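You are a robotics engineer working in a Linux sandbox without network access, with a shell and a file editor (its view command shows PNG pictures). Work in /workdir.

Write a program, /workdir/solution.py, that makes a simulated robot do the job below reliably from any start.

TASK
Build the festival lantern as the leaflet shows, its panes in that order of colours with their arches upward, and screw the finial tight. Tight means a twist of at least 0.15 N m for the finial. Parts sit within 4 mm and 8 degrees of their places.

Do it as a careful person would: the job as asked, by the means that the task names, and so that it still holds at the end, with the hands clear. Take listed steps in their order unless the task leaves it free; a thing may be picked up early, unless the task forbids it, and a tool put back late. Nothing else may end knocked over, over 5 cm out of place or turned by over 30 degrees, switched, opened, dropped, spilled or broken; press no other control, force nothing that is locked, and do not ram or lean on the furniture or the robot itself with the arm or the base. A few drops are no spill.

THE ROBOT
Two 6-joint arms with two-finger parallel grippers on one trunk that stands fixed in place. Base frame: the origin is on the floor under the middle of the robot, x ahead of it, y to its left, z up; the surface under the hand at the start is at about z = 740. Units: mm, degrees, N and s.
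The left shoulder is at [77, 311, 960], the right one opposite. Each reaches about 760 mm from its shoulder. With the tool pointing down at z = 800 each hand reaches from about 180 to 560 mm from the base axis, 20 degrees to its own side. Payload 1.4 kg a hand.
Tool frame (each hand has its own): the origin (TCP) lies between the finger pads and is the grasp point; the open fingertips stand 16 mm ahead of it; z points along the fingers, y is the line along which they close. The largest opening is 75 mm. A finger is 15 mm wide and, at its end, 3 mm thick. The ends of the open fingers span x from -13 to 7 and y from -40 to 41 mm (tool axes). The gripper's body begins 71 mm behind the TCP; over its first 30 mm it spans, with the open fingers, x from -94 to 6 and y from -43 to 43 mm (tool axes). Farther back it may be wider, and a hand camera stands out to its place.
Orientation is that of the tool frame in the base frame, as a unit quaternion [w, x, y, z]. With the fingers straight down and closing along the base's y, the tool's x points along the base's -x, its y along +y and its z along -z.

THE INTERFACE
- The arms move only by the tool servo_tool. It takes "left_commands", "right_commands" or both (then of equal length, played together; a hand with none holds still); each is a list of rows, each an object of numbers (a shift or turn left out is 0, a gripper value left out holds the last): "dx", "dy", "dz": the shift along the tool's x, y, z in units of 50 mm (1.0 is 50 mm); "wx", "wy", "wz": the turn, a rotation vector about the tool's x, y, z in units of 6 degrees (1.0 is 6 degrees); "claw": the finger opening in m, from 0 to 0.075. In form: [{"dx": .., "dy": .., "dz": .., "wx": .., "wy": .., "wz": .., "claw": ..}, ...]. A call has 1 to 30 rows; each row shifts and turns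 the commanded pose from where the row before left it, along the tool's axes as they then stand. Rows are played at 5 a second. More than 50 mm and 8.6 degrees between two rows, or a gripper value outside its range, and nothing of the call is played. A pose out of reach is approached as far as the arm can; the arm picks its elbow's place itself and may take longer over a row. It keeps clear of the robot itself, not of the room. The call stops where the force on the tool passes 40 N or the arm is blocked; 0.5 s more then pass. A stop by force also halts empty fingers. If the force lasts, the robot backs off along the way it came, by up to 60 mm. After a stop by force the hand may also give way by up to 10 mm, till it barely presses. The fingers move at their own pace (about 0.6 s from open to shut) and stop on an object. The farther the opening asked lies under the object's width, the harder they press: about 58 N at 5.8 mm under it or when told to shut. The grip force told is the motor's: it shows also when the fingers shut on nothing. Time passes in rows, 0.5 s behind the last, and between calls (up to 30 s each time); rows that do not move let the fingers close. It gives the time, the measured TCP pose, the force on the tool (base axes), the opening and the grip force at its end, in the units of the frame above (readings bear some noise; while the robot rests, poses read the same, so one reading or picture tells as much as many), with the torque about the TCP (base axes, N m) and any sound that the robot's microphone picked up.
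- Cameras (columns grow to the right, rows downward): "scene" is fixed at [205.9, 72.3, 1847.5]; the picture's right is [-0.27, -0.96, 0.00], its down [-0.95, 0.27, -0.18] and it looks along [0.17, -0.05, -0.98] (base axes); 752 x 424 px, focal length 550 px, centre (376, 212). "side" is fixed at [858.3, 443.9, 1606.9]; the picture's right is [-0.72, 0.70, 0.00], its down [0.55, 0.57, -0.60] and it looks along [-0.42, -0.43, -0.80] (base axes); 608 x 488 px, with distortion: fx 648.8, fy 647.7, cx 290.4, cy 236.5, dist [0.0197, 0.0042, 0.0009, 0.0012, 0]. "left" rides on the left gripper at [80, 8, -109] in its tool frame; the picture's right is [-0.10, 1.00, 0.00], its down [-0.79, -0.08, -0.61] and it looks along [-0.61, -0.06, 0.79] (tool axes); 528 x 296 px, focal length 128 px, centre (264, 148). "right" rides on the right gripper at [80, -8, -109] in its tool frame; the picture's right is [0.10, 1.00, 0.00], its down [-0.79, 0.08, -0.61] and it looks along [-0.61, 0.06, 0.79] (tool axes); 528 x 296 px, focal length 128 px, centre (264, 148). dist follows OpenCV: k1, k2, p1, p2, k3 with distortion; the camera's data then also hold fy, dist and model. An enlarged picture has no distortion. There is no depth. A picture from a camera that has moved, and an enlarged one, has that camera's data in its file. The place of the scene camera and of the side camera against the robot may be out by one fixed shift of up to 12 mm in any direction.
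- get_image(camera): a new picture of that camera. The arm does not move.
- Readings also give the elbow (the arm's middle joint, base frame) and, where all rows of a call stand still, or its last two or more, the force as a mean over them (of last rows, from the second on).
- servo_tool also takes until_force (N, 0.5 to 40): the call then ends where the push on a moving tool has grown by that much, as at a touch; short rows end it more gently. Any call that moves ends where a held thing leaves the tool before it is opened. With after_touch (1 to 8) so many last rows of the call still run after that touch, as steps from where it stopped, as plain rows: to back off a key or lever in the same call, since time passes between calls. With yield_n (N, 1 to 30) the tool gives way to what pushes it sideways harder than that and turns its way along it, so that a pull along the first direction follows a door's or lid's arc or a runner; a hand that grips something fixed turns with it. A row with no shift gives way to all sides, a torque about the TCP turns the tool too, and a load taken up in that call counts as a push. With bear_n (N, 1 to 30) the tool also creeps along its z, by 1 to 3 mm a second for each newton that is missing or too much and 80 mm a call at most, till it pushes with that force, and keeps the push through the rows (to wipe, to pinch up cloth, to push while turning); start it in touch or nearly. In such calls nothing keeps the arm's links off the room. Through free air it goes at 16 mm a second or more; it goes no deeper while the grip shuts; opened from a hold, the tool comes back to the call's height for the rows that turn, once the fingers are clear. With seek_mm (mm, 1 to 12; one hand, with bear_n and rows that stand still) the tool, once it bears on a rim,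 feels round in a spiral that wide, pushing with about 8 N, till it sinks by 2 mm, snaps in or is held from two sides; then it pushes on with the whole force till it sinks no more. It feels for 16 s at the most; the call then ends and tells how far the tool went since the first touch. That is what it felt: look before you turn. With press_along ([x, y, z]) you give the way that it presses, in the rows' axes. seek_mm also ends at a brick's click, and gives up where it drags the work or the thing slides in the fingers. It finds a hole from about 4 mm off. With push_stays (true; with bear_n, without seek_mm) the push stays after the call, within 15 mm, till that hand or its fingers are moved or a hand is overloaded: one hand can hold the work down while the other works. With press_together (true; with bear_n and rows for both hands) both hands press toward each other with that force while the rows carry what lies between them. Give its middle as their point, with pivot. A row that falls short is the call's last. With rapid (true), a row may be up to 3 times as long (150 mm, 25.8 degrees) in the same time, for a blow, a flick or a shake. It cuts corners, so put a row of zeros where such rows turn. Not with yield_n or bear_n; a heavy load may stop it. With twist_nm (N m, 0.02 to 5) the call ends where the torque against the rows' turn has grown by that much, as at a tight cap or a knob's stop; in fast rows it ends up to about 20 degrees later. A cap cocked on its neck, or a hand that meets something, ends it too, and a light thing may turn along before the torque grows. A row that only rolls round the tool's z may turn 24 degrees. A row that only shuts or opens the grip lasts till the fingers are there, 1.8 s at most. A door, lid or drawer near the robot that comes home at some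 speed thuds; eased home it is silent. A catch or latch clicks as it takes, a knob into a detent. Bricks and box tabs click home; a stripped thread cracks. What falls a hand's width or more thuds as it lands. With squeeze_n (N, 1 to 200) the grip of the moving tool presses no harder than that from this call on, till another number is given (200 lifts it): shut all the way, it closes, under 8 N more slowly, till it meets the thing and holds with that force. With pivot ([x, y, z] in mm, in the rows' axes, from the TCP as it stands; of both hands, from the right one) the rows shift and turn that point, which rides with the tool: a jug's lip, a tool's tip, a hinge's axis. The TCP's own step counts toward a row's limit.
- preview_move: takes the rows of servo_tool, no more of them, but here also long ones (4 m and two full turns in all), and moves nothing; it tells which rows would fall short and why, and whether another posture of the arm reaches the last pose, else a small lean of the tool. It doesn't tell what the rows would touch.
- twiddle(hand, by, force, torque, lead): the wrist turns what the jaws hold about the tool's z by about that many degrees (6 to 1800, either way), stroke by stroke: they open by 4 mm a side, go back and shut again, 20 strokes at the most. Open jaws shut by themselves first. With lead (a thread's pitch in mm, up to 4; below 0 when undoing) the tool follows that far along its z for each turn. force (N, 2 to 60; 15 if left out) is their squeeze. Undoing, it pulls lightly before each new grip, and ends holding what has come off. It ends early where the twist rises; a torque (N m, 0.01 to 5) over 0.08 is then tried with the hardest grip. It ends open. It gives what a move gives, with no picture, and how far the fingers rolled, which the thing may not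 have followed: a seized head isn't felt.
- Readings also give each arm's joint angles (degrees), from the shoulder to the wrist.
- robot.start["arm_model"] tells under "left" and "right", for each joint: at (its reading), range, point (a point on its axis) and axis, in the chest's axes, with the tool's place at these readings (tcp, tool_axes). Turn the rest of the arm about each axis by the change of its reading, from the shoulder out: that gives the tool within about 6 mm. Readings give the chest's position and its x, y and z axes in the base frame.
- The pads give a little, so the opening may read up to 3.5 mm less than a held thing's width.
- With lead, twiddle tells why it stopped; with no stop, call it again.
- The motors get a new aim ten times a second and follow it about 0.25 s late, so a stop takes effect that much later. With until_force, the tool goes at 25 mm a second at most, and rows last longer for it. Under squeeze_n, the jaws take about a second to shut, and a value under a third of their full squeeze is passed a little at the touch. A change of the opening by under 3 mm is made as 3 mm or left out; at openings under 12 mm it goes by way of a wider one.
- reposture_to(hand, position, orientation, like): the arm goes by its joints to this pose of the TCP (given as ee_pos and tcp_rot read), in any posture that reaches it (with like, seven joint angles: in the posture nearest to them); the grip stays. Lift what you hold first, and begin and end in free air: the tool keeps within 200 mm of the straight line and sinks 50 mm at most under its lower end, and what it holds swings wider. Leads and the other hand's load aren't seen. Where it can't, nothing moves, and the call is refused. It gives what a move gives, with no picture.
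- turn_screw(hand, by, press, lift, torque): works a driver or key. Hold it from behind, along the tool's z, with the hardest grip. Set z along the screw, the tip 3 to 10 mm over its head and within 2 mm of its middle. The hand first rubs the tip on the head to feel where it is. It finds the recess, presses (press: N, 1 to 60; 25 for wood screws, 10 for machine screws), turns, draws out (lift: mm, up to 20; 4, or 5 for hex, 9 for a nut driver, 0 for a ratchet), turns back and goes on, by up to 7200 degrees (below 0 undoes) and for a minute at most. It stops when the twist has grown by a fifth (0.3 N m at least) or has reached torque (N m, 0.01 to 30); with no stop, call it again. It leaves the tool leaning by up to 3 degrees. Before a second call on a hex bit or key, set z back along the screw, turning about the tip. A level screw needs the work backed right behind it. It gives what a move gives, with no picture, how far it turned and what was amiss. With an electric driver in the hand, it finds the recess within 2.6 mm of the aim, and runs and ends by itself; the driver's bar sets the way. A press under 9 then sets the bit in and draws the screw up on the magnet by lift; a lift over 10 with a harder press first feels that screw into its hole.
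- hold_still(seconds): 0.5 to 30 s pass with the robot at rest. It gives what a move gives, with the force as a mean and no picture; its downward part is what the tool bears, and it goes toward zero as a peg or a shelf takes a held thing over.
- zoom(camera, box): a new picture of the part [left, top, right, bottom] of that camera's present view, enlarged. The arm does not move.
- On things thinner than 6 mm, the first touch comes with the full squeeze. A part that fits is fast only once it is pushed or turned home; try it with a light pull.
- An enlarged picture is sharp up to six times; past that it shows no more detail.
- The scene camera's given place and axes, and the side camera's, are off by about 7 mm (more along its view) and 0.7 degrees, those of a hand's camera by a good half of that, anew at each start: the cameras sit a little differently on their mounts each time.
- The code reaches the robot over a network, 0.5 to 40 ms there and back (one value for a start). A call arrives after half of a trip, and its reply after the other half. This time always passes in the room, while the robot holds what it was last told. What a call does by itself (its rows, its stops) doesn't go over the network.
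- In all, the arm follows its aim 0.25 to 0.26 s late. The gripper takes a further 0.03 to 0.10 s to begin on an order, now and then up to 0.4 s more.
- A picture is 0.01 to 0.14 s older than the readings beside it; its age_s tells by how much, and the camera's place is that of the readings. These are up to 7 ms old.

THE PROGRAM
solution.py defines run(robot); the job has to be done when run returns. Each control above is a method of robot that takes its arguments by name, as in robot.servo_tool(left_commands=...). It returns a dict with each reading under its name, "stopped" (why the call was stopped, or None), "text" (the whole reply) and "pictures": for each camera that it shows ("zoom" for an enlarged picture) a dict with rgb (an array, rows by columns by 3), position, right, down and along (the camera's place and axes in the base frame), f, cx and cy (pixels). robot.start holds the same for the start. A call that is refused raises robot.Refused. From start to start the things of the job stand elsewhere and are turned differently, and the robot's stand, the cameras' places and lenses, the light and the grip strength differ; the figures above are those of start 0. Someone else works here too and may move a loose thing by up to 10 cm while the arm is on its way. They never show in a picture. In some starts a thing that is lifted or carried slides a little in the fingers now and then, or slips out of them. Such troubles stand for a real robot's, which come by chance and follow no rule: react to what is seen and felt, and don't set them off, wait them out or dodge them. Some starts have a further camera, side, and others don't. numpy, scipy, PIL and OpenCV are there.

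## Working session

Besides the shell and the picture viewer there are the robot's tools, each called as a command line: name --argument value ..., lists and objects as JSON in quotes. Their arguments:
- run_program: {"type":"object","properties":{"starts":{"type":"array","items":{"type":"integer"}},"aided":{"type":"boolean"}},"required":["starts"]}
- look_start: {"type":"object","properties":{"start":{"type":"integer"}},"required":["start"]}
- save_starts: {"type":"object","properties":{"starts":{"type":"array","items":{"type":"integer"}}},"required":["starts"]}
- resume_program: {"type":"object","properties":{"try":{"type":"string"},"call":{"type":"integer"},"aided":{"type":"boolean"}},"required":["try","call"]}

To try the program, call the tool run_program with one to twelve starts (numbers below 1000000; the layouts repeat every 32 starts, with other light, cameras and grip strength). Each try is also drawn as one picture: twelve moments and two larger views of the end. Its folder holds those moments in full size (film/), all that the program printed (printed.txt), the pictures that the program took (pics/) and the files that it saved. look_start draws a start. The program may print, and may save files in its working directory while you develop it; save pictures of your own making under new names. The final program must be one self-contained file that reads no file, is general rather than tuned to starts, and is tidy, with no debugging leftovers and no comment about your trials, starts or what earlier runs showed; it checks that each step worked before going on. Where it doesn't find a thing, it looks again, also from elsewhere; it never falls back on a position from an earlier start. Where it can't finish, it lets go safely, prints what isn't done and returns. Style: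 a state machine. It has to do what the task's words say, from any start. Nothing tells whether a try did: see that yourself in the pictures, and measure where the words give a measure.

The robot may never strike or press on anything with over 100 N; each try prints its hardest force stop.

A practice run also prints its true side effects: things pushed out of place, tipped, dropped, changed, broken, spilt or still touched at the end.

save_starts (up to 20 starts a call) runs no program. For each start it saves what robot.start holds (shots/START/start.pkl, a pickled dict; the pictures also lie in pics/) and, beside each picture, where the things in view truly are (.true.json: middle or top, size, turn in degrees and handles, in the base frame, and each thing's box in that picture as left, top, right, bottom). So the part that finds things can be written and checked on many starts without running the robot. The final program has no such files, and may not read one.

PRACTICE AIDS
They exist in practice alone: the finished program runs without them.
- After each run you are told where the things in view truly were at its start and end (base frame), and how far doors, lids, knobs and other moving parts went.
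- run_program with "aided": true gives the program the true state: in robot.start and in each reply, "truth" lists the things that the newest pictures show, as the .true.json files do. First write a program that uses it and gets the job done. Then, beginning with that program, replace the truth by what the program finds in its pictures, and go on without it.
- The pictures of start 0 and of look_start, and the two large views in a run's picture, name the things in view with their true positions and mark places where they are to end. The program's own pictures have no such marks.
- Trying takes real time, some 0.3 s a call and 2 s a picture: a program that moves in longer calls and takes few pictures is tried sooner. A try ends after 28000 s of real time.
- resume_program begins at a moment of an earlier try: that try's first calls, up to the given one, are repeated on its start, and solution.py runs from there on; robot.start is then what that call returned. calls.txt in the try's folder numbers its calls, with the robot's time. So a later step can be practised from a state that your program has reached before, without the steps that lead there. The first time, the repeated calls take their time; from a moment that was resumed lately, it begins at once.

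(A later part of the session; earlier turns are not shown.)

```bash
cd /workdir && cat src/j_plan.py
```

```text
# ---------------------------------------------------------------------------- planning

DOWN = np.diag([-1.0, 1.0, -1.0])   # fingers down, the camera toward the robot


@dataclasses.dataclass(frozen=True, eq=False)
class Grip:
    """A way to hold a part."""
    T: np.ndarray           # the tool's pose in the part's frame
    width: float
    cost: float
    squeeze: float = 30.0
    spare: float = 16.0     # how much wider than the part the fingers open to take it
    scrape: bool = False    # whether the fingertips have to touch the ground


def pinch(point, tilt, pad, spin=0):
    """The tool's pose that puts a place (x, z) of the pads on a point. A positive tilt lowers the camera's side."""
    rotation = turn([0, 0, spin]) @ DOWN @ turn([0, -tilt, 0])
    return pose(point - rotation @ [pad[0], 0, pad[1]], rotation)


@functools.cache
def grips_for(name):
    def fan(point, reach, width, tilts=range(-140, 141, 10), spin=0, cost=0.0, **more):
        point = point * UP if np.isscalar(point) else np.array(point)
        return [Grip(pinch(point, tilt, (0.8, reach), spin), width, cost + min(abs(tilt) / 45, 2) ** 2, **more)
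                for tilt in tilts]

    if name in PANE_COLOURS:
        faces = [grip for aside, tilts in ((0, range(-30, 31, 10)), (8, range(25, 46, 5)), (14, range(40, 56, 5)))
                 for grip in fan((0, aside, 79), 12, 4, tilts, 90, aside / 8, spare=14.0)]
        flat = [Grip(pinch((1.3 * side, 0, height), side * tilt, (6.7 if side * (tilt - 90) > 0 else -5.0, 16)), 47,
                     8 + abs(tilt - 90) / 20 + abs(height - 70) / 15, squeeze=25.0, spare=12.0, scrape=True)
                for side in (1, -1) for tilt in (45, 56, 62, 70, 80, 90, 105, 120, 135) for height in (70, 45, 20)]
        sides = [grip for height, tilts in ((76, range(-135, 136, 15)), (45, (-120, -90, -60, 60, 90, 120)), (15, (-120, -90, 90, 120)))
                 for grip in fan(height, 10, 47, tilts, cost=(76 - height) / 15, squeeze=25.0, spare=12.0)]
        return faces + sides + flat
    return {
        'holder': fan(11, 12, 46, spare=18.0),
        'candle': fan(22, 10, 38, spare=18.0),
        'pillar': fan(74, 6, 14.4) + [grip for height, width, cost in ((76, 14.4, 3), (56, 14.4, 4), (34, 14.4, 6), (20, 14.4, 10),
                                                                       (97, 7.8, 16), (5, 9, 18))
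                                      for grip in fan(height, 13.5, width, range(-140, 141, 14), cost=cost)],
        'ring': [grip for spin in (90, 270) for grip in fan((58.4, 0, 7.5), 13.5, 25.2, range(-45, 46, 5), spin, squeeze=45.0)],
        'dome': fan(63, 12, 17.6, range(-60, 61, 5), squeeze=45.0),
        'bead': fan(8.5, 12.5, 25.2, range(-140, 141, 5)),
        'finial': fan(9, 12.5, 25.5, range(-140, 141, 5), squeeze=40.0),
    }[name]


@functools.cache
def likenesses(name):
    """The turns about its own axis that leave a part looking the same."""
    return np.array([spun(angle) for angle in range(0, 360, 180 if name in PANE_COLOURS else 60 if name == 'ring' else 10)])


class Spot(Body):
    """Where a part rests or is to rest.

    mouth is how far it goes into what takes it, and play how far it can lie off the middle there.
    Each way lists shifts by which it can come and go. swivels tells that closing fingers can turn it to suit them.
    """

    def __init__(self, T, mouth=0.0, play=0.3, parent=None, ways=None, swivels=False):
        super().__init__('spot', (), T, parent)
        self.mouth, self.play, self.slot, self.swivels = mouth, play, ways is not None, swivels
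        self.ways = ways or [[(mouth + 3) * UP, (mouth + 20) * UP]]

    def manners(self, grip, held):
        """The manners to take or leave a part here in a grip: (its offset while held, the fingers' opening, a cost)."""
        opening = grip.width + grip.spare
        if self.slot and self.parent:   # a hand that leans inward reaches a farther slot
            leans = (0, 6, 10, 14, 18) if grip.width < 10 else ()
            return [(pose(rotation=turn([0, -lean, 0])), opening, lean / 2 + 5 * (lean > 0)) for lean in leans]
        manners = [(np.eye(4), opening, 0)]
        if not self.mouth:
            manners += [(pose(height * self.world[2, :3]), grip.width + 8, 8 + 2 * height) for height in (0, 2, 5)[:1 + 2 * held]]
        pad = pose(carry(grip.T, PADS[:3, 3]), self.world[:3, :3].T)
        for skew in (-46, -23, 23, 46) if self.swivels else ():
            span = (grip.width + 22 * abs(math.sin(math.radians(skew)))) / math.cos(math.radians(skew))
            manners.append((pad @ spun(skew) @ inverse(pad), span + 10, 6 + abs(skew) / 4))
        return manners

    def nearest(self, part):
        """The pose in which a part sits here that is nearest to the one it has."""
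        return min(self.world @ likenesses(part.name), key=lambda T: apart(T, part.world)[1])

    def holds(self, part):
        """Whether a part sits here."""
        return (self.mouth > 0 and norm(part.world[:3, 3] - self.world[:3, 3]) < 3.5 + self.play
                and angle_between(part.world[:3, 2], self.world[:3, 2]) < (6 if part.name in PANE_COLOURS else 4))

    def edge_on_from(self, eye):
        """Whether it is a slot whose pane would show only its edge from a place."""
        return self.slot and abs(unit(eye - self.world[:3, 3]) @ self.world[:3, 0]) < 0.28


@dataclasses.dataclass(frozen=True, eq=False)
class Stance:
    """How a hand holds a part at a spot."""
    arm: Arm
    grip: Grip
    spot: Spot
    offset: np.ndarray      # the part's pose in the spot's frame
    opening: float          # how wide the fingers open there
    way: list               # the shifts by which it comes and goes
    home: np.ndarray        # the last shift of the hand, which stands a leaning pane upright
    back: np.ndarray        # the shift by which the open hand comes and goes
    cost: float

    @property
    def seat(self):
        return self.spot.world @ self.offset

    @property
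    def tool(self):
        return self.seat @ self.grip.T


def free_stands(room, part):
    """The stands that would take a part."""
    stands = PILLAR_STANDS if part.name == 'pillar' else PANE_STANDS if part.name in PANE_COLOURS else []
    others = np.concatenate([carry(other.world, other.skin) for other in room.parts if other is not part])
    return [Spot(T, 12) for T in stands if np.linalg.norm(others - T[:3, 3] - 12 * UP, axis=1).min() > 6 + part.half_width]


class Planner:
    """Finds hands, grips and stances for one part, among the other things as they stand."""

    def __init__(self, room, arms, part, lenient=False):
        """A lenient planner uses up the reserve that a strict one leaves for how things truly turn out."""
        self.room, self.arms, self.part = room, arms, part
        self.least_margin, self.least_room = (1.5, -0.7) if lenient else (3.5, 0.5)
        self.obstacles = room.obstacles(part)

    def reachable(self, arm, grip, spot):
        """The stances that the ground and the joints allow, with the cost of their postures; the cheapest first."""
        found = []
        for (offset, opening, extra), way in itertools.product(spot.manners(grip, arm.load is self.part), spot.ways):
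            offsets = offset @ likenesses(self.part.name)
            corners = carry_each(spot.world @ offsets @ grip.T, hand_corners(opening))
            offsets = offsets[(corners[..., 2] - ground(corners)).min(1) > self.least_room - 0.2]
            if not len(offsets):
                continue
            tools = spot.world @ offsets @ grip.T
            home = carry(grip.T, PADS[:3, 3])[2] * (spot.world - spot.world @ offset)[:3, 2] * spot.slot
            shifts = [home, home] + way + [8 * UP] * bool(home.any())
            poses, backs = np.repeat(tools[None], len(shifts), 0), 32 * unit(UP - tools[:, :3, 2])
            poses[..., :3, 3] += np.array(shifts)[:, None]
            poses[1, :, :3, 3] += backs
            joints = arm.joints_for(poses)
            margin = arm.margin(joints).min(0)
            bend = np.abs(joints[0, :, 4] - 90)     # at 90 degrees two of the wrist's axes fall in line
            cost = extra + 30 / np.maximum(margin, 1) + (bend / 45) ** 2 + (bend / 45) ** 8 / 1.5 + (joints[0, :, 5] / 90) ** 2
            cost += 7 * self.room.mishaps_near(tools)
            found += [(Stance(arm, grip, spot, offsets[i], opening, way, home, backs[i], cost[i]), joints[:, i])
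                      for i in np.flatnonzero(margin > self.least_margin)]
        return sorted(found, key=lambda each: each[0].cost)

    def crowding(self, stance, joints):
        """The cost of how near to other things a stance brings the hand."""
        shut, wide = round(stance.grip.width), round(stance.opening)
        checks = [(joints[0], wide), (joints[0], shut), (joints[1], wide)] + [(posture, shut) for posture in joints[2:]]
        least = Room.FAR
        for posture, gap in checks:
            below, around = self.room.clearance(stance.arm, posture, [Bulk.of_hand(gap)], self.obstacles)
            least = min(least, around)
            if min(below + 0.2, least) < self.least_room:
                return np.inf
        return 60 / (least + 1.5) - 60 / (Room.FAR + 1.5)

    def stance(self, arm, grip, spot, limit=np.inf):
        """The cheapest stance of a hand with a grip at a spot; None if there is none under the limit."""
        best = None
        for stance, joints in self.reachable(arm, grip, spot)[:14]:
            if stance.cost >= limit:
                break
            cost = stance.cost + self.crowding(stance, joints)
            if cost < limit:
                best, limit = dataclasses.replace(stance, cost=cost), cost
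        return best

    def holds(self, spot):
        """The best stance at a spot for each hand and grip that has one."""
        stances = [self.stance(arm, grip, spot) for arm in self.arms for grip in grips_for(self.part.name)]
        return sorted(filter(None, stances), key=lambda stance: stance.cost + stance.grip.cost)

    def takes(self, spot):
        """The holds in which the part can be taken from a spot."""
        return [hold for hold in self.holds(spot) if not (hold.grip.scrape and spot.mouth)]

    def link(self, holds, spot, limit=np.inf):
        """The cheapest way to have the part at a spot in one of these holds, as (cost, hold, stance at the spot)."""
        best = (limit, None, None)
        for hold in holds:
            cost = hold.cost + hold.grip.cost
            other = self.stance(hold.arm, hold.grip, spot, best[0] - cost)
            if other:
                best = (cost + other.cost, hold, other)
        return best

    def unhandiness(self, places):
        """How far places on the table are from where both hands work best."""
        return np.abs(places[..., 1]) / 6 + np.abs(places[..., :2] @ self.arms[0].board[0, :2] + self.arms[0].board[0, 3] - 390)

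    def rests(self, as_it_lies=False):
        """Free spots where the part can be set down, the handiest first: level, or else tilted as it lies now."""
        part, stands = self.part, free_stands(self.room, self.part)
        obstacles, places = KDTree(self.obstacles[:, :2]), np.mgrid[-170:110:20, -560:400:20].reshape(2, -1).T
        around = places[:, None] + part.radius * np.array([(-1, -1), (-1, 1), (1, -1), (1, 1)])
        free, chosen = obstacles.query(places)[0] - part.radius, []
        even = (np.ptp(ground(around), axis=1) == 0) & (free > 12 - 0.5 * part.radius)
        for place in places[even][np.argsort((self.unhandiness(places) - 2 * np.minimum(free, 60))[even])]:
            if len(chosen) < 6 and all(norm(place - other) > 60 for other in chosen):
                chosen.append(place)
        rotations = [] if stands else [UPRIGHT]
        if part.world[2, 2] < 0.5 and part.name not in ('ring', 'dome'):
            on_edge = part.name in PANE_COLOURS and abs(part.world[2, 0]) < 0.85
            sides = [LYING, LYING @ turn([0, 0, 90])] if on_edge else [LYING]
            rotations += [turn([0, 0, angle]) @ side for side in sides for angle in range(0, 360, 30)]
        if as_it_lies:
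            stands, rotations = [], [turn([0, 0, angle]) @ part.world[:3, :3] for angle in range(0, 360, 30)]
        poses = [part.resting(place, rotation) for place in chosen for rotation in rotations]
        return stands + [Spot(T) for T in poses if obstacles.query(carry(T, part.skin[::3])[:, :2])[0].min() > 12]

    def transfer(self, takes, goal, direct=True):
        """The next move that brings the part to its goal, at once or by way of a rest: (cost, take, put)."""
        best = self.link(takes, goal) if direct else (np.inf, None, None)
        source = self.part.world
        puts = self.holds(goal) if takes and best[0] > DETOUR else []
        for rest in self.rests() if puts else []:
            if apart(rest.T, source)[0] > 25 or angle_between(rest.T[:3, 2], source[:3, 2]) > 15:
                more, onward, _ = self.link(puts, rest, best[0] - DETOUR / 2 - takes[0].cost)
                cost, take, put = self.link(takes, rest, best[0] - DETOUR / 2 - more) if onward else (0, None, None)
                if take and cost + more + DETOUR / 2 < best[0]:
                    best = (cost + more + DETOUR / 2, take, put)
        return best

    def next_move(self, takes, goal, direct=True):
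        """As transfer; where that finds no way, a move toward a stand, or at least to a handier rest."""
        best = self.transfer(takes, goal, direct)
        if takes and not best[1] and self.part.world[2, 2] < 0.9:
            for stand in free_stands(self.room, self.part)[:3]:
                cost, take, put = self.transfer(takes, stand)
                best = min(best, (cost + 2 * DETOUR, take, put), key=lambda move: move[0])
        for as_it_lies in () if self.part.steady else (False, True):
            for rest in self.rests(as_it_lies) if takes and not best[1] else []:
                cost, take, put = self.link(takes, rest, best[0] - 4 * DETOUR)
                if take and apart(rest.T, self.part.world)[0] > 40:
                    best = (cost + 4 * DETOUR, take, put)
        return best

    def nudges(self):
        """Pushes that shut fingers can give the resting part: (arm, the tool's pose at the start, its shift, the outcome)."""
        part, obstacles, bulks = self.part, KDTree(self.obstacles), [Bulk.of_hand(0)]
        skin = carry(part.world, part.skin)
        leeway = min(3.0, obstacles.query(skin[::3])[0].min()) - 1
        for arm in self.arms * 1200:
            along = polar(1, heading(part.world[:3, 2]) + 90 * RANDOM.integers(4) + RANDOM.uniform(-25, 25))
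            aside = (skin - part.centre) @ np.cross(UP, along)
            band = skin[np.abs(aside - 0.75 * RANDOM.choice(aside)) < 4]
            contact, length = band[(band @ along).argmin()], RANDOM.uniform(20, 75)
            tips = contact + np.outer(np.linspace(-14, length - 6, 5), along)
            tips[:, 2] = ground(tips).max() + 0.5
            azimuth = heading(contact - carry(arm.foot, arm.linkage.root)) + RANDOM.uniform(-60, 60)
            rotation = turn([0, 0, azimuth]) @ DOWN @ turn([0, -RANDOM.uniform(0, 60), 0]) @ turn([0, 0, RANDOM.normal(0, 45)])
            lowest = (hand_corners(0)[:4] @ rotation[2]).min()
            tools = poses_of(tips - (rotation @ [0.8, 0, 16]) * [1, 1, 0] - lowest * UP, rotation)
            joints = arm.joints_for(np.r_[[shifted(tools[0], 32 * unit(UP - rotation[:, 2]))], tools])
            if arm.margin(joints).min() < 4 or contact[2] < tips[0, 2] - 1:
                continue
            poses = pushed(part, contact, length * along)
            if heights(part, poses).min() < -1.5 or obstacles.query(carry_each(poses, part.skin[::3]))[0].min() < leeway:
                continue
            around = [np.r_[self.obstacles, skin]] * 2 + [self.obstacles] * 4
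            rooms = (self.room.clearance(arm, posture, bulks, points) for posture, points in zip(joints, around))
            if all(below > 0 and beside > 2 for below, beside in rooms):
                yield arm, tools[0], tips[-1] - tips[0], part.resting(carry(poses[-1], part.middle), poses[-1, :3, :3])

    def best_nudge(self):
        """The push after which the part is easiest to take, or None."""
        def merit(nudge):
            spot, place = Spot(nudge[-1]), carry(nudge[-1], self.part.middle)
            off_mat = np.maximum(np.r_[MAT_LOW - place[:2], place[:2] - MAT_HIGH] + 30, 0).max()
            free = np.linalg.norm(self.obstacles[:, :2] - place[:2], axis=1).min()
            return 40 * math.sqrt(len(self.holds(spot))) + min(free, 80) - self.unhandiness(place) / 3 - 2 * off_mat

        return max(itertools.islice(self.nudges(), 30), key=merit, default=None)


def pushed(part, contact, shift):
    """The poses through which a resting part slides when a point of it is pushed by a level shift."""
    poses, spread_of_weight = [part.world], 0.55 * part.radius
    for k in range(8):
        centre = carry(poses[-1], part.middle)
        lever = np.cross(UP, contact + shift * k / 8 - centre) / spread_of_weight
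        step = np.linalg.solve(np.eye(3) + np.outer(lever, lever), shift / 8)
        poses.append(spun(math.degrees(lever @ step / spread_of_weight), centre + step) @ pose(-centre) @ poses[-1])
    return np.array(poses[1:])


DETOUR = 32.0       # from this cost on, a rest on the way is considered
ELBOW_ROOM = 140.0  # how far the two arms keep apart, from middle to middle
STROKE_OPENING = 42 # how wide the fingers are when they swing back round the finial


def hand_corners(opening):
    """The corners of a hand that meet the ground first, in the tool's frame."""
    corners = (6.7, opening / 2 + 2.7, 16), (-5, opening / 2 + 2.7, 16), (-98, opening / 2 + 27, -50), (108, 25, -102), (108, 25, -140)
    return np.array([(x, side * y, z) for x, y, z in corners for side in (1, -1)])


def raised(arm, joints, height):
    """The joint angles that put the hand so much higher, leaning outward no more than its reach asks; or None."""
    T = shifted(arm.pose_at(joints), height * UP)
    axis = unit(np.cross(T[:3, 3] - carry(arm.foot, arm.linkage.root), UP))
    options = arm.joints_for(np.array([pose(T[:3, 3], turn(axis * lean) @ T[:3, :3]) for lean in range(0, 70, 2)]))
    enough = np.flatnonzero(arm.margin(options) >= min(5.0, arm.margin(joints)))
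    return options[enough[0]] if len(enough) else None


def divided(arm, a, b, pace):
    """Joint angles from a to b, so close that the hand moves no more than pace from one to the next."""
    poses = [arm.pose_at(joints) for joints in np.linspace(a, b, 7)]
    fastest = max(max(far, 4.2 * angle) for far, angle in map(apart, poses, poses[1:]))
    return list(np.linspace(a, b, math.ceil(6 * fastest / pace + 1e-6) + 1)[1:])


def route(room, arm, goal, gap):
    """A free way for an arm to these joint angles: up, across and down, as a list of joint angles for each row."""
    bulks = [Bulk.of_hand(round(gap))] + ([Bulk.of_load(arm.load)] if arm.load else [])
    obstacles = room.obstacles()

    def clearance(joints):
        return min(room.clearance(arm, joints, bulks, obstacles))

    def ladder(foot):
        rungs = [(foot, clearance(foot))]
        for height in range(20, 260, 20):
            rung = raised(arm, foot, height)
            if rung is None or np.abs(rung - rungs[-1][0]).max() > 30 or clearance(rung) < min(rungs[0][1] - 1.5, 1.0):
                break
            rungs.append((rung, clearance(rung)))
        return rungs

    def grope(rungs):
        """Carries a ladder on by small steps, each to where there is most room."""
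        def merit(rung):
            return rung[1] + 0.3 * arm.pose_at(rung[0])[2, 3] + min(arm.margin(rung[0]), 8)

        for _ in range(24):
            last, room_left = rungs[-1]
            steps = last + RANDOM.normal(0, [0.4, 0.5, 0.8, 1.0, 1.0, 1.0], (24, 6)) * np.clip(room_left / 6, 0.8, 2.5)
            steps = [(joints, clearance(joints)) for joints in steps[arm.margin(steps) > min(3, arm.margin(last))]]
            rungs.append(max(steps + rungs[-1:], key=merit))
        return rungs

    def crossing(up, down, need):
        for i, j in sorted(itertools.product(range(len(up)), range(len(down))), key=sum):
            across = divided(arm, up[i][0], down[j][0], 10.0) if min(up[i][1], down[j][1]) >= need else None
            if across is not None and all(clearance(across[k]) >= need for k in np.argsort(np.arange(len(across)) * 0.618 % 1)):
                legs = [(a[0], b[0], min(a[1], b[1])) for rungs in (up[:i + 1], down[j::-1]) for a, b in zip(rungs, rungs[1:])]
                way = [divided(arm, a, b, np.clip(1.5 * room_left, 7, 22)) for a, b, room_left in legs]
                way.insert(i, [up[i][0]] + divided(arm, up[i][0], down[j][0], 1.5 * need + 5) + [down[j][0]])
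                return sum(way, [])
        return None

    ladders = ladder(arm.joints), ladder(goal)
    for need, groping in (15, False), (8, False), (3, False), (12, True), (3, False):
        way = crossing(*(map(grope, ladders) if groping else ladders), need)
        if way:
            return way
    raise Setback(f'no free way for the {arm.side} arm')


def lookout(room, arm, worker, spot):
    """Joint angles from which an arm's camera sees a spot in the lantern, clear of the arm that works there; or None."""
    home = heading(carry(arm.foot, arm.linkage.root))
    bulks, obstacles = [Bulk.of_hand(75)], room.obstacles()
    for far, aside, tilt in itertools.product((320, 370, 430), (15, 0, 30, 45, 60, -15), (25, 15, 35)):
        azimuth = home - aside * arm.outward
        eye, rotation = polar(far, azimuth, 260), turn([0, 0, azimuth + 180]) @ DOWN @ turn([0, -tilt, 0])
        joints = arm.joints_for(pose(eye - rotation @ arm.eye.body.T[:3, 3], rotation))
        if (arm.margin(joints) > 5 and not spot.edge_on_from(eye) and arm.distance([joints], worker) > ELBOW_ROOM + 30
                and min(room.clearance(arm, joints, bulks, obstacles)) > 20):
            return joints
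    return None


def viewpoints(room, arm, part):
    """Joint angles for up to two looks at a resting part, from sides that differ."""
    target, scene = part.centre, room.scene(part)
    marks = target + np.array([polar(0.6 * part.radius, angle) for angle in range(0, 360, 45)] + [np.zeros(3)])
    home = heading(carry(arm.foot, arm.linkage.root) - target)
    options = []
    for aside, (rise, tilt), far in itertools.product(range(-75, 76, 25), ((70, 5), (55, 15), (55, 30), (42, 30), (42, 45)),
                                                      (0, 60, 140)):
        direction = polar(math.cos(math.radians(rise)), home + aside, math.sin(math.radians(rise)))
        eye = target + (160 + part.radius + far) * direction
        rotation = turn([0, 0, home + aside + 180]) @ DOWN @ turn([0, -tilt, 0])
        tool = pose(eye - rotation @ arm.eye.body.T[:3, 3], rotation)
        joints = arm.joints_for(tool)
        if arm.margin(joints) > 6:
            clear = cast(scene, eye, unit(marks - eye))[0] > np.linalg.norm(marks - eye, axis=1) - 22
            cost = far / 400 + (abs(abs(aside) - 35) + abs(rise - 50)) / 300 + room.mishaps_near(tool) / 2
            options.append((clear.mean() - cost + 0.15 * RANDOM.random(), direction, joints))
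    bulks, obstacles, chosen = [Bulk.of_hand(75)], room.obstacles(), []
    for _, direction, joints in sorted(options, key=lambda option: -option[0]):
        if (len(chosen) < 2 and all(angle_between(direction, other) > 28 for other, _ in chosen)
                and min(room.clearance(arm, joints, bulks, obstacles)) > 20):
            chosen.append((direction, joints))
    return [joints for _, joints in chosen]


def swing_range(room, arm, centre, hold, push):
    """How far a hand can swing to either side about the upright through a point, where it has this hold and push."""
    bulks, obstacles, ends = [Bulk.of_hand(STROKE_OPENING)], room.obstacles(), []
    for sense in (-1, 1):
        ends.append(0)
        for angle in range(0, 67, 6):
            joints = arm.joints_for(spun(sense * angle, centre) @ hold)
            if (arm.margin(joints) < 6 or arm.margin(joints + arm.lead(joints, push)) < 4
                    or min(room.clearance(arm, joints, bulks, obstacles)) < 2):
                break
            ends[-1] = sense * angle
    return ends


def best_strokes(room, arms, centre, push):
    """The hand and the hold that can turn the finial farthest in one stroke, and the two ends of that stroke."""
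    options = []
    for arm, tilt in itertools.product(arms, (50, 45, 55, 40, 60, 65)):
        outward = heading(centre - carry(arm.foot, arm.linkage.root))
        hold = spun(outward) @ pinch(10 * UP, tilt, (0.8, 12.5))
        low, high = swing_range(room, arm, centre, hold, push)
        options.append((min(high - low, 120) - abs(tilt - 50) - 3 * arms.index(arm), arm, hold, low, high))
    return max(options, key=lambda option: option[0])[1:]
```

```bash
cd /workdir && sed -n 1,420p src/k_job.py
```

```text
# ---------------------------------------------------------------------------- the job

class State(enum.Enum):
    (SURVEY, CHOOSE, EXAMINE, PLAN, FETCH, CARRY, FIT, RELEASE, CHECK, THREAD, TUG, REACH, REGRIP, RUN_DOWN, TIGHTEN,
     RECOVER, SEARCH, NUDGE, FINISH, GIVE_UP, END) = range(21)


@dataclasses.dataclass(eq=False)
class Step:
    """What the leaflet asks for at one spot, and the part that sits there."""
    name: str
    spot: Spot
    part: Part = None
    delays: int = 0     # how often it has been left for later

    @property
    def turn(self):
        """Sorts the steps as the leaflet does, and among pillars or panes puts those last that have been left."""
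        kind = 'pane' if self.name in PANE_COLOURS else self.name
        return ('holder', 'candle', 'pillar', 'pane', 'ring', 'dome', 'bead', 'finial').index(kind), self.delays


def leaflet(room, shoulder):
    """The steps in the leaflet's order. Among pillars and among panes, those farthest from a shoulder come first."""
    def far_first(steps):
        return sorted(steps, key=lambda step: -norm(step.spot.T[:2, 3] - shoulder[:2]))

    base, kit = room.base, {part.name: part for part in room.parts}
    pillars = [Step('pillar', Spot(pose(polar(SOCKET_RADIUS, angle, FLOOR_Z)), 12, 0.2, base)) for angle in range(30, 360, 60)]
    panes = [Step(PANE_COLOURS[angle // 60 % 3], Spot(spun(angle, polar(SLOT_RADIUS, angle, FLOOR_Z)), 12, 0.4, base,
                                                      [[15 * UP, polar(aside, angle, 19)] for aside in (18, -18)]))
             for angle in range(0, 360, 60)]
    return [Step('holder', Spot(pose(FLOOR_Z * UP), 4.4, 0.5, base)),
            Step('candle', Spot(pose(8 * UP), 8, 0.5, kit['holder'])),
            *far_first(pillars), *far_first(panes),
            Step('ring', Spot(pose(106 * UP), 16, 1.5, base)),
            Step('dome', Spot(pose(5 * UP), 7, 1.2, kit['ring'])),
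            Step('bead', Spot(pose(68 * UP), 22, 0.4, kit['dome'])),
            Step('finial', Spot(pose(88.6 * UP), 0, 0.3, kit['dome']))]


class Job:
    LOOSE = ('dome', 'ring', 'candle', 'holder', 'bead', 'finial')
    PATIENCE = 14   # how many setbacks one step may have
    SEATED = 82.5   # the finial's height on the dome when it is down on the bead
    TIGHT = 0.24    # N m: what the leaflet asks for, and a share for the joints' friction
    LIGHT_PUSH, FIRM_PUSH = 6.0, 22.0   # N: they keep the dome from turning along with the finial
    LOOSE_HOLD = 3.0    # N: in this squeeze a pane can swing upright between the pads
    SEEMING_LEAN = 0.007    # how far an upright pillar seems to lean toward the camera right over it
    SEAT_PUSH = 2.0     # N: it keeps a pillar down in its socket while the fingers let go

    def __init__(self, robot):
        self.robot = robot
        self.arms = [Arm(robot, side) for side in ('left', 'right')]
        self.overhead = Eye(robot, 'scene')
        self.room = self.steps = self.step = self.part = None
        self.arm = self.witness = None          # the arm that works, and the other one if it looks on
        self.take = self.put = self.asides = None
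        self.doubtful, self.blanks = [], []     # parts that have to be looked for, and places where one was not found
        self.setbacks = self.misfits = self.progress = 0
        self.hold = self.ends = None            # how the hand holds the finial, and how far it can swing round it
        self.angle, self.trim, self.heights, self.dragged = 0.0, np.zeros(3), [], False

    def run(self, state=State.SURVEY):
        last_resort = {State.GIVE_UP: State.FINISH, State.FINISH: State.END}
        while state is not State.END:
            if self.setbacks > self.PATIENCE and state not in last_resort:
                state = State.GIVE_UP
            try:
                state = getattr(self, state.name.lower())()
            except (Setback, self.robot.Refused, ArithmeticError, ValueError) as setback:
                print(f'Setback: {setback}')
                self.setbacks += 1
                state = last_resort.get(state, State.RECOVER)

    # looking

    def scene(self, *without):
        return self.room.scene(*without) + [body for arm in self.arms for body in (arm.tool, arm.eye.body)]

    def onlookers(self, arm, point):
        """The arms whose cameras have a near view of a point: this one, and the other if it watches the lantern."""
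        return [arm] + [self.witness] * (self.witness not in (None, arm) and norm(point[:2]) < 130)

    def observe(self, arm, focus, radius, parts=None, coarse=False, wobble=1.0):
        """Looks through the hands' cameras, and corrects the poses of the hands and of some parts."""
        parts, base = parts or {}, self.room.base
        doubt, scene, onlookers = arm.doubt(wobble), self.scene(), self.onlookers(arm, focus)
        marks = self.room.fixtures + [part for part in self.room.parts if part.steady and part not in parts]
        views = [arm.eye.look()] + [each.eye.zoom(focus, radius) for each in onlookers]
        pixels = math.sqrt(np.trace(doubt[:3, :3])) + 3 * math.sqrt(np.trace(doubt[3:, 3:]))
        Match(views[:1], scene, {arm.tool: doubt}, [each for each in (24, 16, 10, 6) if each < 3 * pixels] + [4], marks)
        if coarse:
            Match(views[1:], scene, parts, [20, 14, 9], list(parts), 4.0)
        match = Match(views[:1], scene, {base: [1, 1, 0.01, 0.01, 0.01, 1]}, [4], [base])
        if match.support()[1] < 0.6 and match.count() > 10:
            blame(views[0], scene, marks, {base: [15, 15, 0.01, 0.01, 0.01, 8], arm.tool: [5, 5, 5, 1, 1, 1]})
        free = {arm.tool: doubt, base: [0.5, 0.5, 0.01, 0.01, 0.01, 0.3], **parts}
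        free.update({each.tool: [0.2, 0.2, 0.2, 0.04, 0.04, 0.04] for each in onlookers[1:]})
        match = Match(views, scene, free, [7, 5, 4], marks + list(parts))
        arm.learn(arm.tool.T, match.doubt(arm.tool))
        return views, match

    def calibrate(self, arm):
        """Finds where a hand's camera sits, from the fingertips, and gets a first idea of the arm's faults."""
        for place, tilt, swing in (((370, 200, 960), 25, 0), ((400, 130, 930), 35, 25), ((380, 200, 920), 15, -20)):
            elsewhere = RANDOM.uniform(-12, 12, 3) * min(self.setbacks, 4)
            self.travel(arm, self.posture(arm, place + elsewhere, tilt, swing), 50)
            if arm.ready or arm.find_fingertips():
                self.observe(arm, np.zeros(3), 110)
        if not arm.ready:
            raise Setback(f'the {arm.side} camera does not show the fingers')

    def sight(self, part, shift):
        """Looks at a resting part that may be off by so much."""
        if part.steady:
            doubt = part.doubt((0.25, 0.25, 0.1), 0.6, about=np.zeros(3))
        elif part.perched:
            doubt = part.doubt((shift, shift, 0.4), 0.6, 1.5)
        else:
            doubt = part.doubt((shift, shift, 0.25), 0.15, 2 * shift)
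        views, match = self.observe(self.arm, part.centre, part.radius + 22 + 3 * shift, {part: doubt}, shift >= 3)
        others = self.scene(part)
        glimpsed = shift <= 1 and match.support(part)[1] > 0.2     # so near, the fingers hide and shade it
        if belied(part, views[1], others) if part.steady else not (glimpsed or borne_out(part, match, views[1:], others)):
            raise Setback(f'the {part.name} is not where it was')

    def watch(self, wobble=1.0):
        """Looks at the part in the hand, and at what it goes onto. Gives its shift from its seat."""
        arm, part, bearer, before = self.arm, self.part, self.put.spot.parent, self.part.T
        onlookers, near = self.onlookers(arm, part.centre), norm(part.world[:3, 3] - self.put.seat[:3, 3]) < 60
        parts = {part: part.doubt_in_hand(1.2 * len(onlookers))}
        while isinstance(bearer, Part) and near:
            parts[bearer] = bearer.doubt((0.7, 0.7, 0.1), 0.1)
            bearer = bearer.parent
        _, match = self.observe(arm, part.world[:3, 3], max(40, 0.8 * part.radius + 15), parts, wobble=wobble)
        if not arm.grips(self.put.grip.width, np.inf):
            raise Setback(f'the {part.name} has left the fingers')
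        edge_on = part.name in PANE_COLOURS and self.put.grip.width < 10 and len(onlookers) == 1
        faint = edge_on or part.name == 'bead' or match.count(part) < 12
        if not faint and (match.support(part)[1] < 0.6 or part.slide_from(before) > 2):
            views = [each.eye.zoom(part.centre, part.radius + 25) for each in onlookers]
            if not find_in_hand(views, part, self.scene(part), before):
                part.T = before
                if near and (self.put.spot.mouth or self.put.spot.parent):
                    self.misfits += 1
                    raise Setback(f'the {part.name} is not to be seen in the hand')
            if part.slide_from(before) > 7:
                raise Setback(f'the {part.name} has slid in the fingers')
        return part.world[:3, 3] - self.put.seat[:3, 3]

    def lift(self):
        """How high the highest point of the held part's foot is over its seat."""
        height = self.watch(2)[2]
        return height + self.part.half_width * norm(np.cross(self.part.world[:3, 2], self.put.seat[:3, 2]))

    def take_stock(self, view):
        """Notes the parts that a view does not show where they ought to be, as far as a hand can still get at them."""
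        roofed = any(step.part for step in self.steps if step.name == 'ring')
        for part in self.room.parts:
            covered = (roofed and part.parent) or any(other.parent is part for other in self.room.parts)
            if not covered and part not in self.doubtful + [self.part] and belied(part, view, self.scene(part)):
                self.doubtful.append(part)

    def overview(self):
        """Enlarged pictures of the table from above, with the arms out of the way."""
        for arm in self.arms:
            self.park(arm)
        self.overhead.look()
        middles = (-40, 230), (-40, -60), (-40, -350), (190, -350), (190, 150), (-40, -560)
        return [self.overhead.zoom((x, y, 20), 215) for x, y in middles]

    def vantages(self):
        """Further sets of pictures of the table, from the hands' cameras in one place after another."""
        for arm, place in itertools.product(self.arms[::-1], ((430, 130, 1020), (450, 400, 1000), (300, 150, 1020))):
            self.employ(arm)
            self.travel(arm, self.posture(arm, place, 15), 75)
            self.observe(arm, np.zeros(3), 110, wobble=3)
            x, y, _ = arm.eye.body.world[:3, 3]
            yield [arm.eye.zoom((x + ahead, y + aside, 0), 130) for ahead in (20, 220) for aside in (-110, 110)]

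    def locate(self, part, overview):
        """Searches the whole table for a part."""
        ruled_out = [a for a, b in itertools.combinations(self.blanks, 2) if norm(a - b) < 15]
        for views in itertools.chain([overview], self.vantages()):
            if find_part(views, part, self.scene(part), ruled_out):
                return
        self.blanks = []
        self.setbacks += 4
        raise Setback(f'the {part.name} is not to be seen')

    # moving

    def posture(self, arm, place, tilt, swing=0):
        """The joint angles for a place in the robot's frame (on the arm's own side), with the hand tilted outward."""
        place = np.multiply(place, [1, arm.outward, 1])
        rotation = turn([0, 0, heading(place - arm.linkage.root) - swing * arm.outward]) @ DOWN @ turn([0, -tilt, 0])
        return arm.linkage.solve(pose(place, rotation)) + arm.faults[:6]

    def partner(self, arm):
        return self.arms[arm is self.arms[0]]

    def travel(self, arm, joints, gap=None):
        try:
            way = route(self.room, arm, joints, arm.gap if gap is None else max(gap, arm.gap))
            if arm is self.arm and self.witness and arm.distance(way, self.witness) < ELBOW_ROOM:
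                self.park(self.witness)
            arm.follow(way, gap)
        except Setback:
            self.room.mishaps.append(arm.pose_at(joints))
            raise

    def park(self, arm):
        joints = self.posture(arm, (190, 500, 1000), 0)
        if arm is self.witness:
            self.witness = None
        if np.abs(joints - arm.joints).max() > 6:
            self.travel(arm, joints)

    def employ(self, arm):
        """Makes an arm the one that works."""
        for each in self.arms:
            if not each.ready:
                self.park(self.partner(each))
                self.calibrate(each)
        if arm is not self.arm:
            self.park(self.partner(arm))
            self.arm, self.witness = arm, None

    def post_witness(self):
        """Brings the other hand's camera to where it sees the work from the side."""
        other, spot = self.partner(self.arm), self.put.spot
        posted = self.witness and not spot.edge_on_from(other.eye.body.world[:3, 3])
        joints = None if posted else lookout(self.room, other, self.arm, spot)
        if joints is not None:
            self.witness = None
            self.travel(other, joints, 75)
            for wobble in (3, 1):
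                self.observe(other, np.zeros(3), 110, wobble=wobble)
            self.witness = other

    def bring(self, shift, free=True, push=0.0):
        """Moves the held part to a shift from its seat. The hand turns only where that is worth it."""
        arm, goal = self.arm, shifted(self.put.seat, shift)
        turned = goal @ inverse(self.part.T)
        if not free or apart(goal, self.part.world)[1] < 0.8 or arm.line(turned, 4)[1]:
            turned = shifted(arm.tool.T, (goal - self.part.world)[:3, 3])
        arm.glide(turned, 4, free, push)

    def steer(self, shift, within):
        """Brings the held part to a shift from its seat, and corrects it by sight."""
        off = np.zeros(3)
        for k in range(7):
            self.bring(shift + 0.3 * off * (k > 1))
            off = self.watch(2) - shift
            landed = not self.put.spot.mouth and shift[2] + off[2] < 0.5    # the finial would now drag the dome along
            if landed or (norm(off[:2]) < within and abs(off[2]) < 2):
                break

    def restance(self, stance, spot, grip=None):
        stance = Planner(self.room, self.arms, self.part, True).stance(stance.arm, grip or stance.grip, spot)
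        if not stance:
            raise Setback(f'the hand has no room for the {self.part.name}')
        return stance

    def source(self, part):
        """The spot that a part is taken from."""
        for spot in (step.spot for step in self.steps if step.name == part.name):
            if norm(part.world[:3, 3] - spot.world[:3, 3]) < spot.mouth + 5:
                return Spot(part.world, spot.mouth, ways=spot.ways if spot.slot else None)
        standing = part.name in PANE_COLOURS + ('pillar',) and part.world[2, 2] > 0.9
        return Spot(part.world, 12 * standing, swivels=part.name == 'pillar' and abs(part.world[2, 2]) < 0.5)

    def holding(self):
        """The grip as it truly is."""
        return dataclasses.replace(self.put.grip, T=inverse(self.part.T))

    def book(self, spot):
        """Notes that the part sits at a spot."""
        part = self.part
        part.T = spot.nearest(part)
        doubt = part.doubt((spot.play, spot.play, 0.1), 2 if part.name in PANE_COLOURS else 0.15, 1, np.zeros(3))
        views, _ = self.observe(self.arm, part.centre, part.radius + 20, {part: doubt})
        part.steady, part.known, part.perched = True, True, False
        part.attach(spot.parent)
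        for step in self.steps:
            if step.spot is spot:
                step.part = part
        self.take_stock(views[0])

    def unbook(self, part):
        """Notes that it is no longer sure where a part is."""
        part.attach(None)
        part.steady = part.known = False
        for step in self.steps:
            if step.part is part:
                step.part = None

    def open_spots(self, part):
        """The spots in the lantern and the stands that would take a part."""
        return [step.spot for step in self.steps if step.name == part.name and not step.part] + free_stands(self.room, part)

    # the states

    def survey(self):
        eye, seen = self.overhead, self.overhead.body.T
        eye.body.T = inverse(find_board(eye.look(), 749)) @ seen
        self.settle_board(seen)
        views = self.overview()
        Match([eye.wide], self.room.scene(), {eye.body: [25, 25, 25, 1.5, 1.5, 1.5]}, [14, 8, 5])
        Match(views, self.room.scene(), {eye.body: [10, 10, 10, 0.6, 0.6, 0.6]}, [6, 4])
        self.settle_board(seen)
        for T in PANE_STANDS:
            panes = [Part(colour, T, True) for colour in PANE_COLOURS]
            self.room.parts.append(max(panes, key=lambda pane: evidence(views[:1], pane, self.room.fixtures)[0]))
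        loose = [Part(name) for name in self.LOOSE]
        for part in loose:
            if find_part(views, part, self.scene()):
                self.room.parts.append(part)
        for part in loose:
            if part not in self.room.parts:
                self.locate(part, [])
                self.room.parts.append(part)
        self.steps = leaflet(self.room, carry(self.arms[0].foot, self.arms[0].linkage.root))
        return State.CHOOSE

    def settle_board(self, seen):
        board = seen @ inverse(self.overhead.body.T)
        board = spun(heading(board[:3, 0]), board[:3, 3])
        self.room = Room(board, find_leaflet(self.overhead.wide))
        self.room.parts = [Part('pillar', T, True) for T in PILLAR_STANDS]
        for arm in self.arms:
            arm.board = board
            arm.locate()

    def choose(self):
        if self.doubtful:
            self.part = self.doubtful.pop(0)
            return State.EXAMINE
        done = sum(step.part is not None for step in self.steps)
        if done > self.progress:
            self.progress, self.setbacks = done, max(0, self.setbacks - 5)
        step = min((step for step in self.steps if step.part is None), key=lambda step: step.turn, default=None)
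        if step is not self.step:
            self.step, self.part, self.take, self.misfits = step, None, None, 0
            self.asides, self.room.mishaps = itertools.cycle((0, 0, 1.2, -1.2, 2.2, -2.2)), []
        return State.PLAN if step else State.FINISH

    def examine(self):
        """Works out from two sides how the part lies."""
        part, views, from_aside = self.part, [], []
        self.unbook(part)
        place = part.centre
        arms = sorted(self.arms, key=lambda arm: norm(carry(arm.foot, arm.linkage.root) - place) - 70 * (arm is self.arm))
        arm, posts = max(((arm, viewpoints(self.room, arm, part)) for arm in arms), key=lambda pair: len(pair[1]))
        self.employ(arm)
        for joints in sorted(posts, key=lambda joints: np.abs(joints - arm.joints).max()):
            self.travel(arm, joints)
            wide, near, *from_aside = self.observe(arm, place, part.radius + 32, wobble=2)[0]
            self.take_stock(wide)
            views.append(near.kept())
        views += [view.kept() for view in from_aside]
        spots = [spot for spot in self.open_spots(part) if norm(carry(spot.world, part.middle) - place) < 45]
        if not (views and find_near(views, part, self.room.scene(part), spots)):
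            self.blanks.append(place)
            self.setbacks += 1
            return State.SEARCH
        part.known, self.blanks = True, []
        for spot in spots:
            if spot.holds(part):
                self.book(spot)
        if part.name == self.step.name == 'finial' and norm((part.world - self.step.spot.world)[:3, 3] * [2, 2, 1]) < 9:
            part.attach(self.step.spot.parent)
            return State.REACH
        return State.CHOOSE

    def plan(self):
        goal = self.step.spot
        if self.arm and self.arm.load:
            held = dataclasses.replace(self.put, grip=self.holding(), cost=0.0)
            _, _, put = Planner(self.room, self.arms, self.part, True).next_move([held], goal, self.misfits < 2)
            if not put:
                raise Setback(f'the {self.part.name} cannot be put anywhere as it is held')
            self.put = put
            return State.CARRY
        used = [step.part for step in self.steps]
        parts = sorted((part for part in self.room.parts if part.name == self.step.name and part not in used),
                       key=lambda part: part.known + part.steady * (1000 + part.T[0, 3] + 0.1 * part.T[1, 3]))
        if not parts[0].known:
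            self.part = parts[0]
            return State.EXAMINE
        best = (np.inf, None, None)
        for k, part in enumerate(part for part in parts if part.known):
            if best[1] and (k > 1 or not self.part.steady):
                break
            for part.T in part.guises():
                planner = Planner(self.room, self.arms, part)
                move = planner.next_move(planner.takes(self.source(part)), goal)
                if move[0] < best[0] - 1:
                    best, self.part, guise = move, part, part.T
        if best[0] > 3 * DETOUR:
            self.step.delays += 1
            if self.step.delays == 1:
                return State.CHOOSE
            for twin in self.steps:     # a slot that both hands reach can pass its pane on and be filled again
                if twin.name == self.step.name in PANE_COLOURS and twin.part and not twin.delays:
                    planner = Planner(self.room, self.arms, twin.part)
                    move = planner.link(planner.takes(self.source(twin.part)), goal, best[0] - DETOUR)
                    if move[1]:
                        best, self.part, guise = move, twin.part, twin.part.T
        if not best[1]:
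            self.part = parts[0]
            return State.NUDGE
        _, self.take, self.put = best
        self.part.T, self.misfits = guise, 0
        return State.FETCH

    def fetch(self):
```

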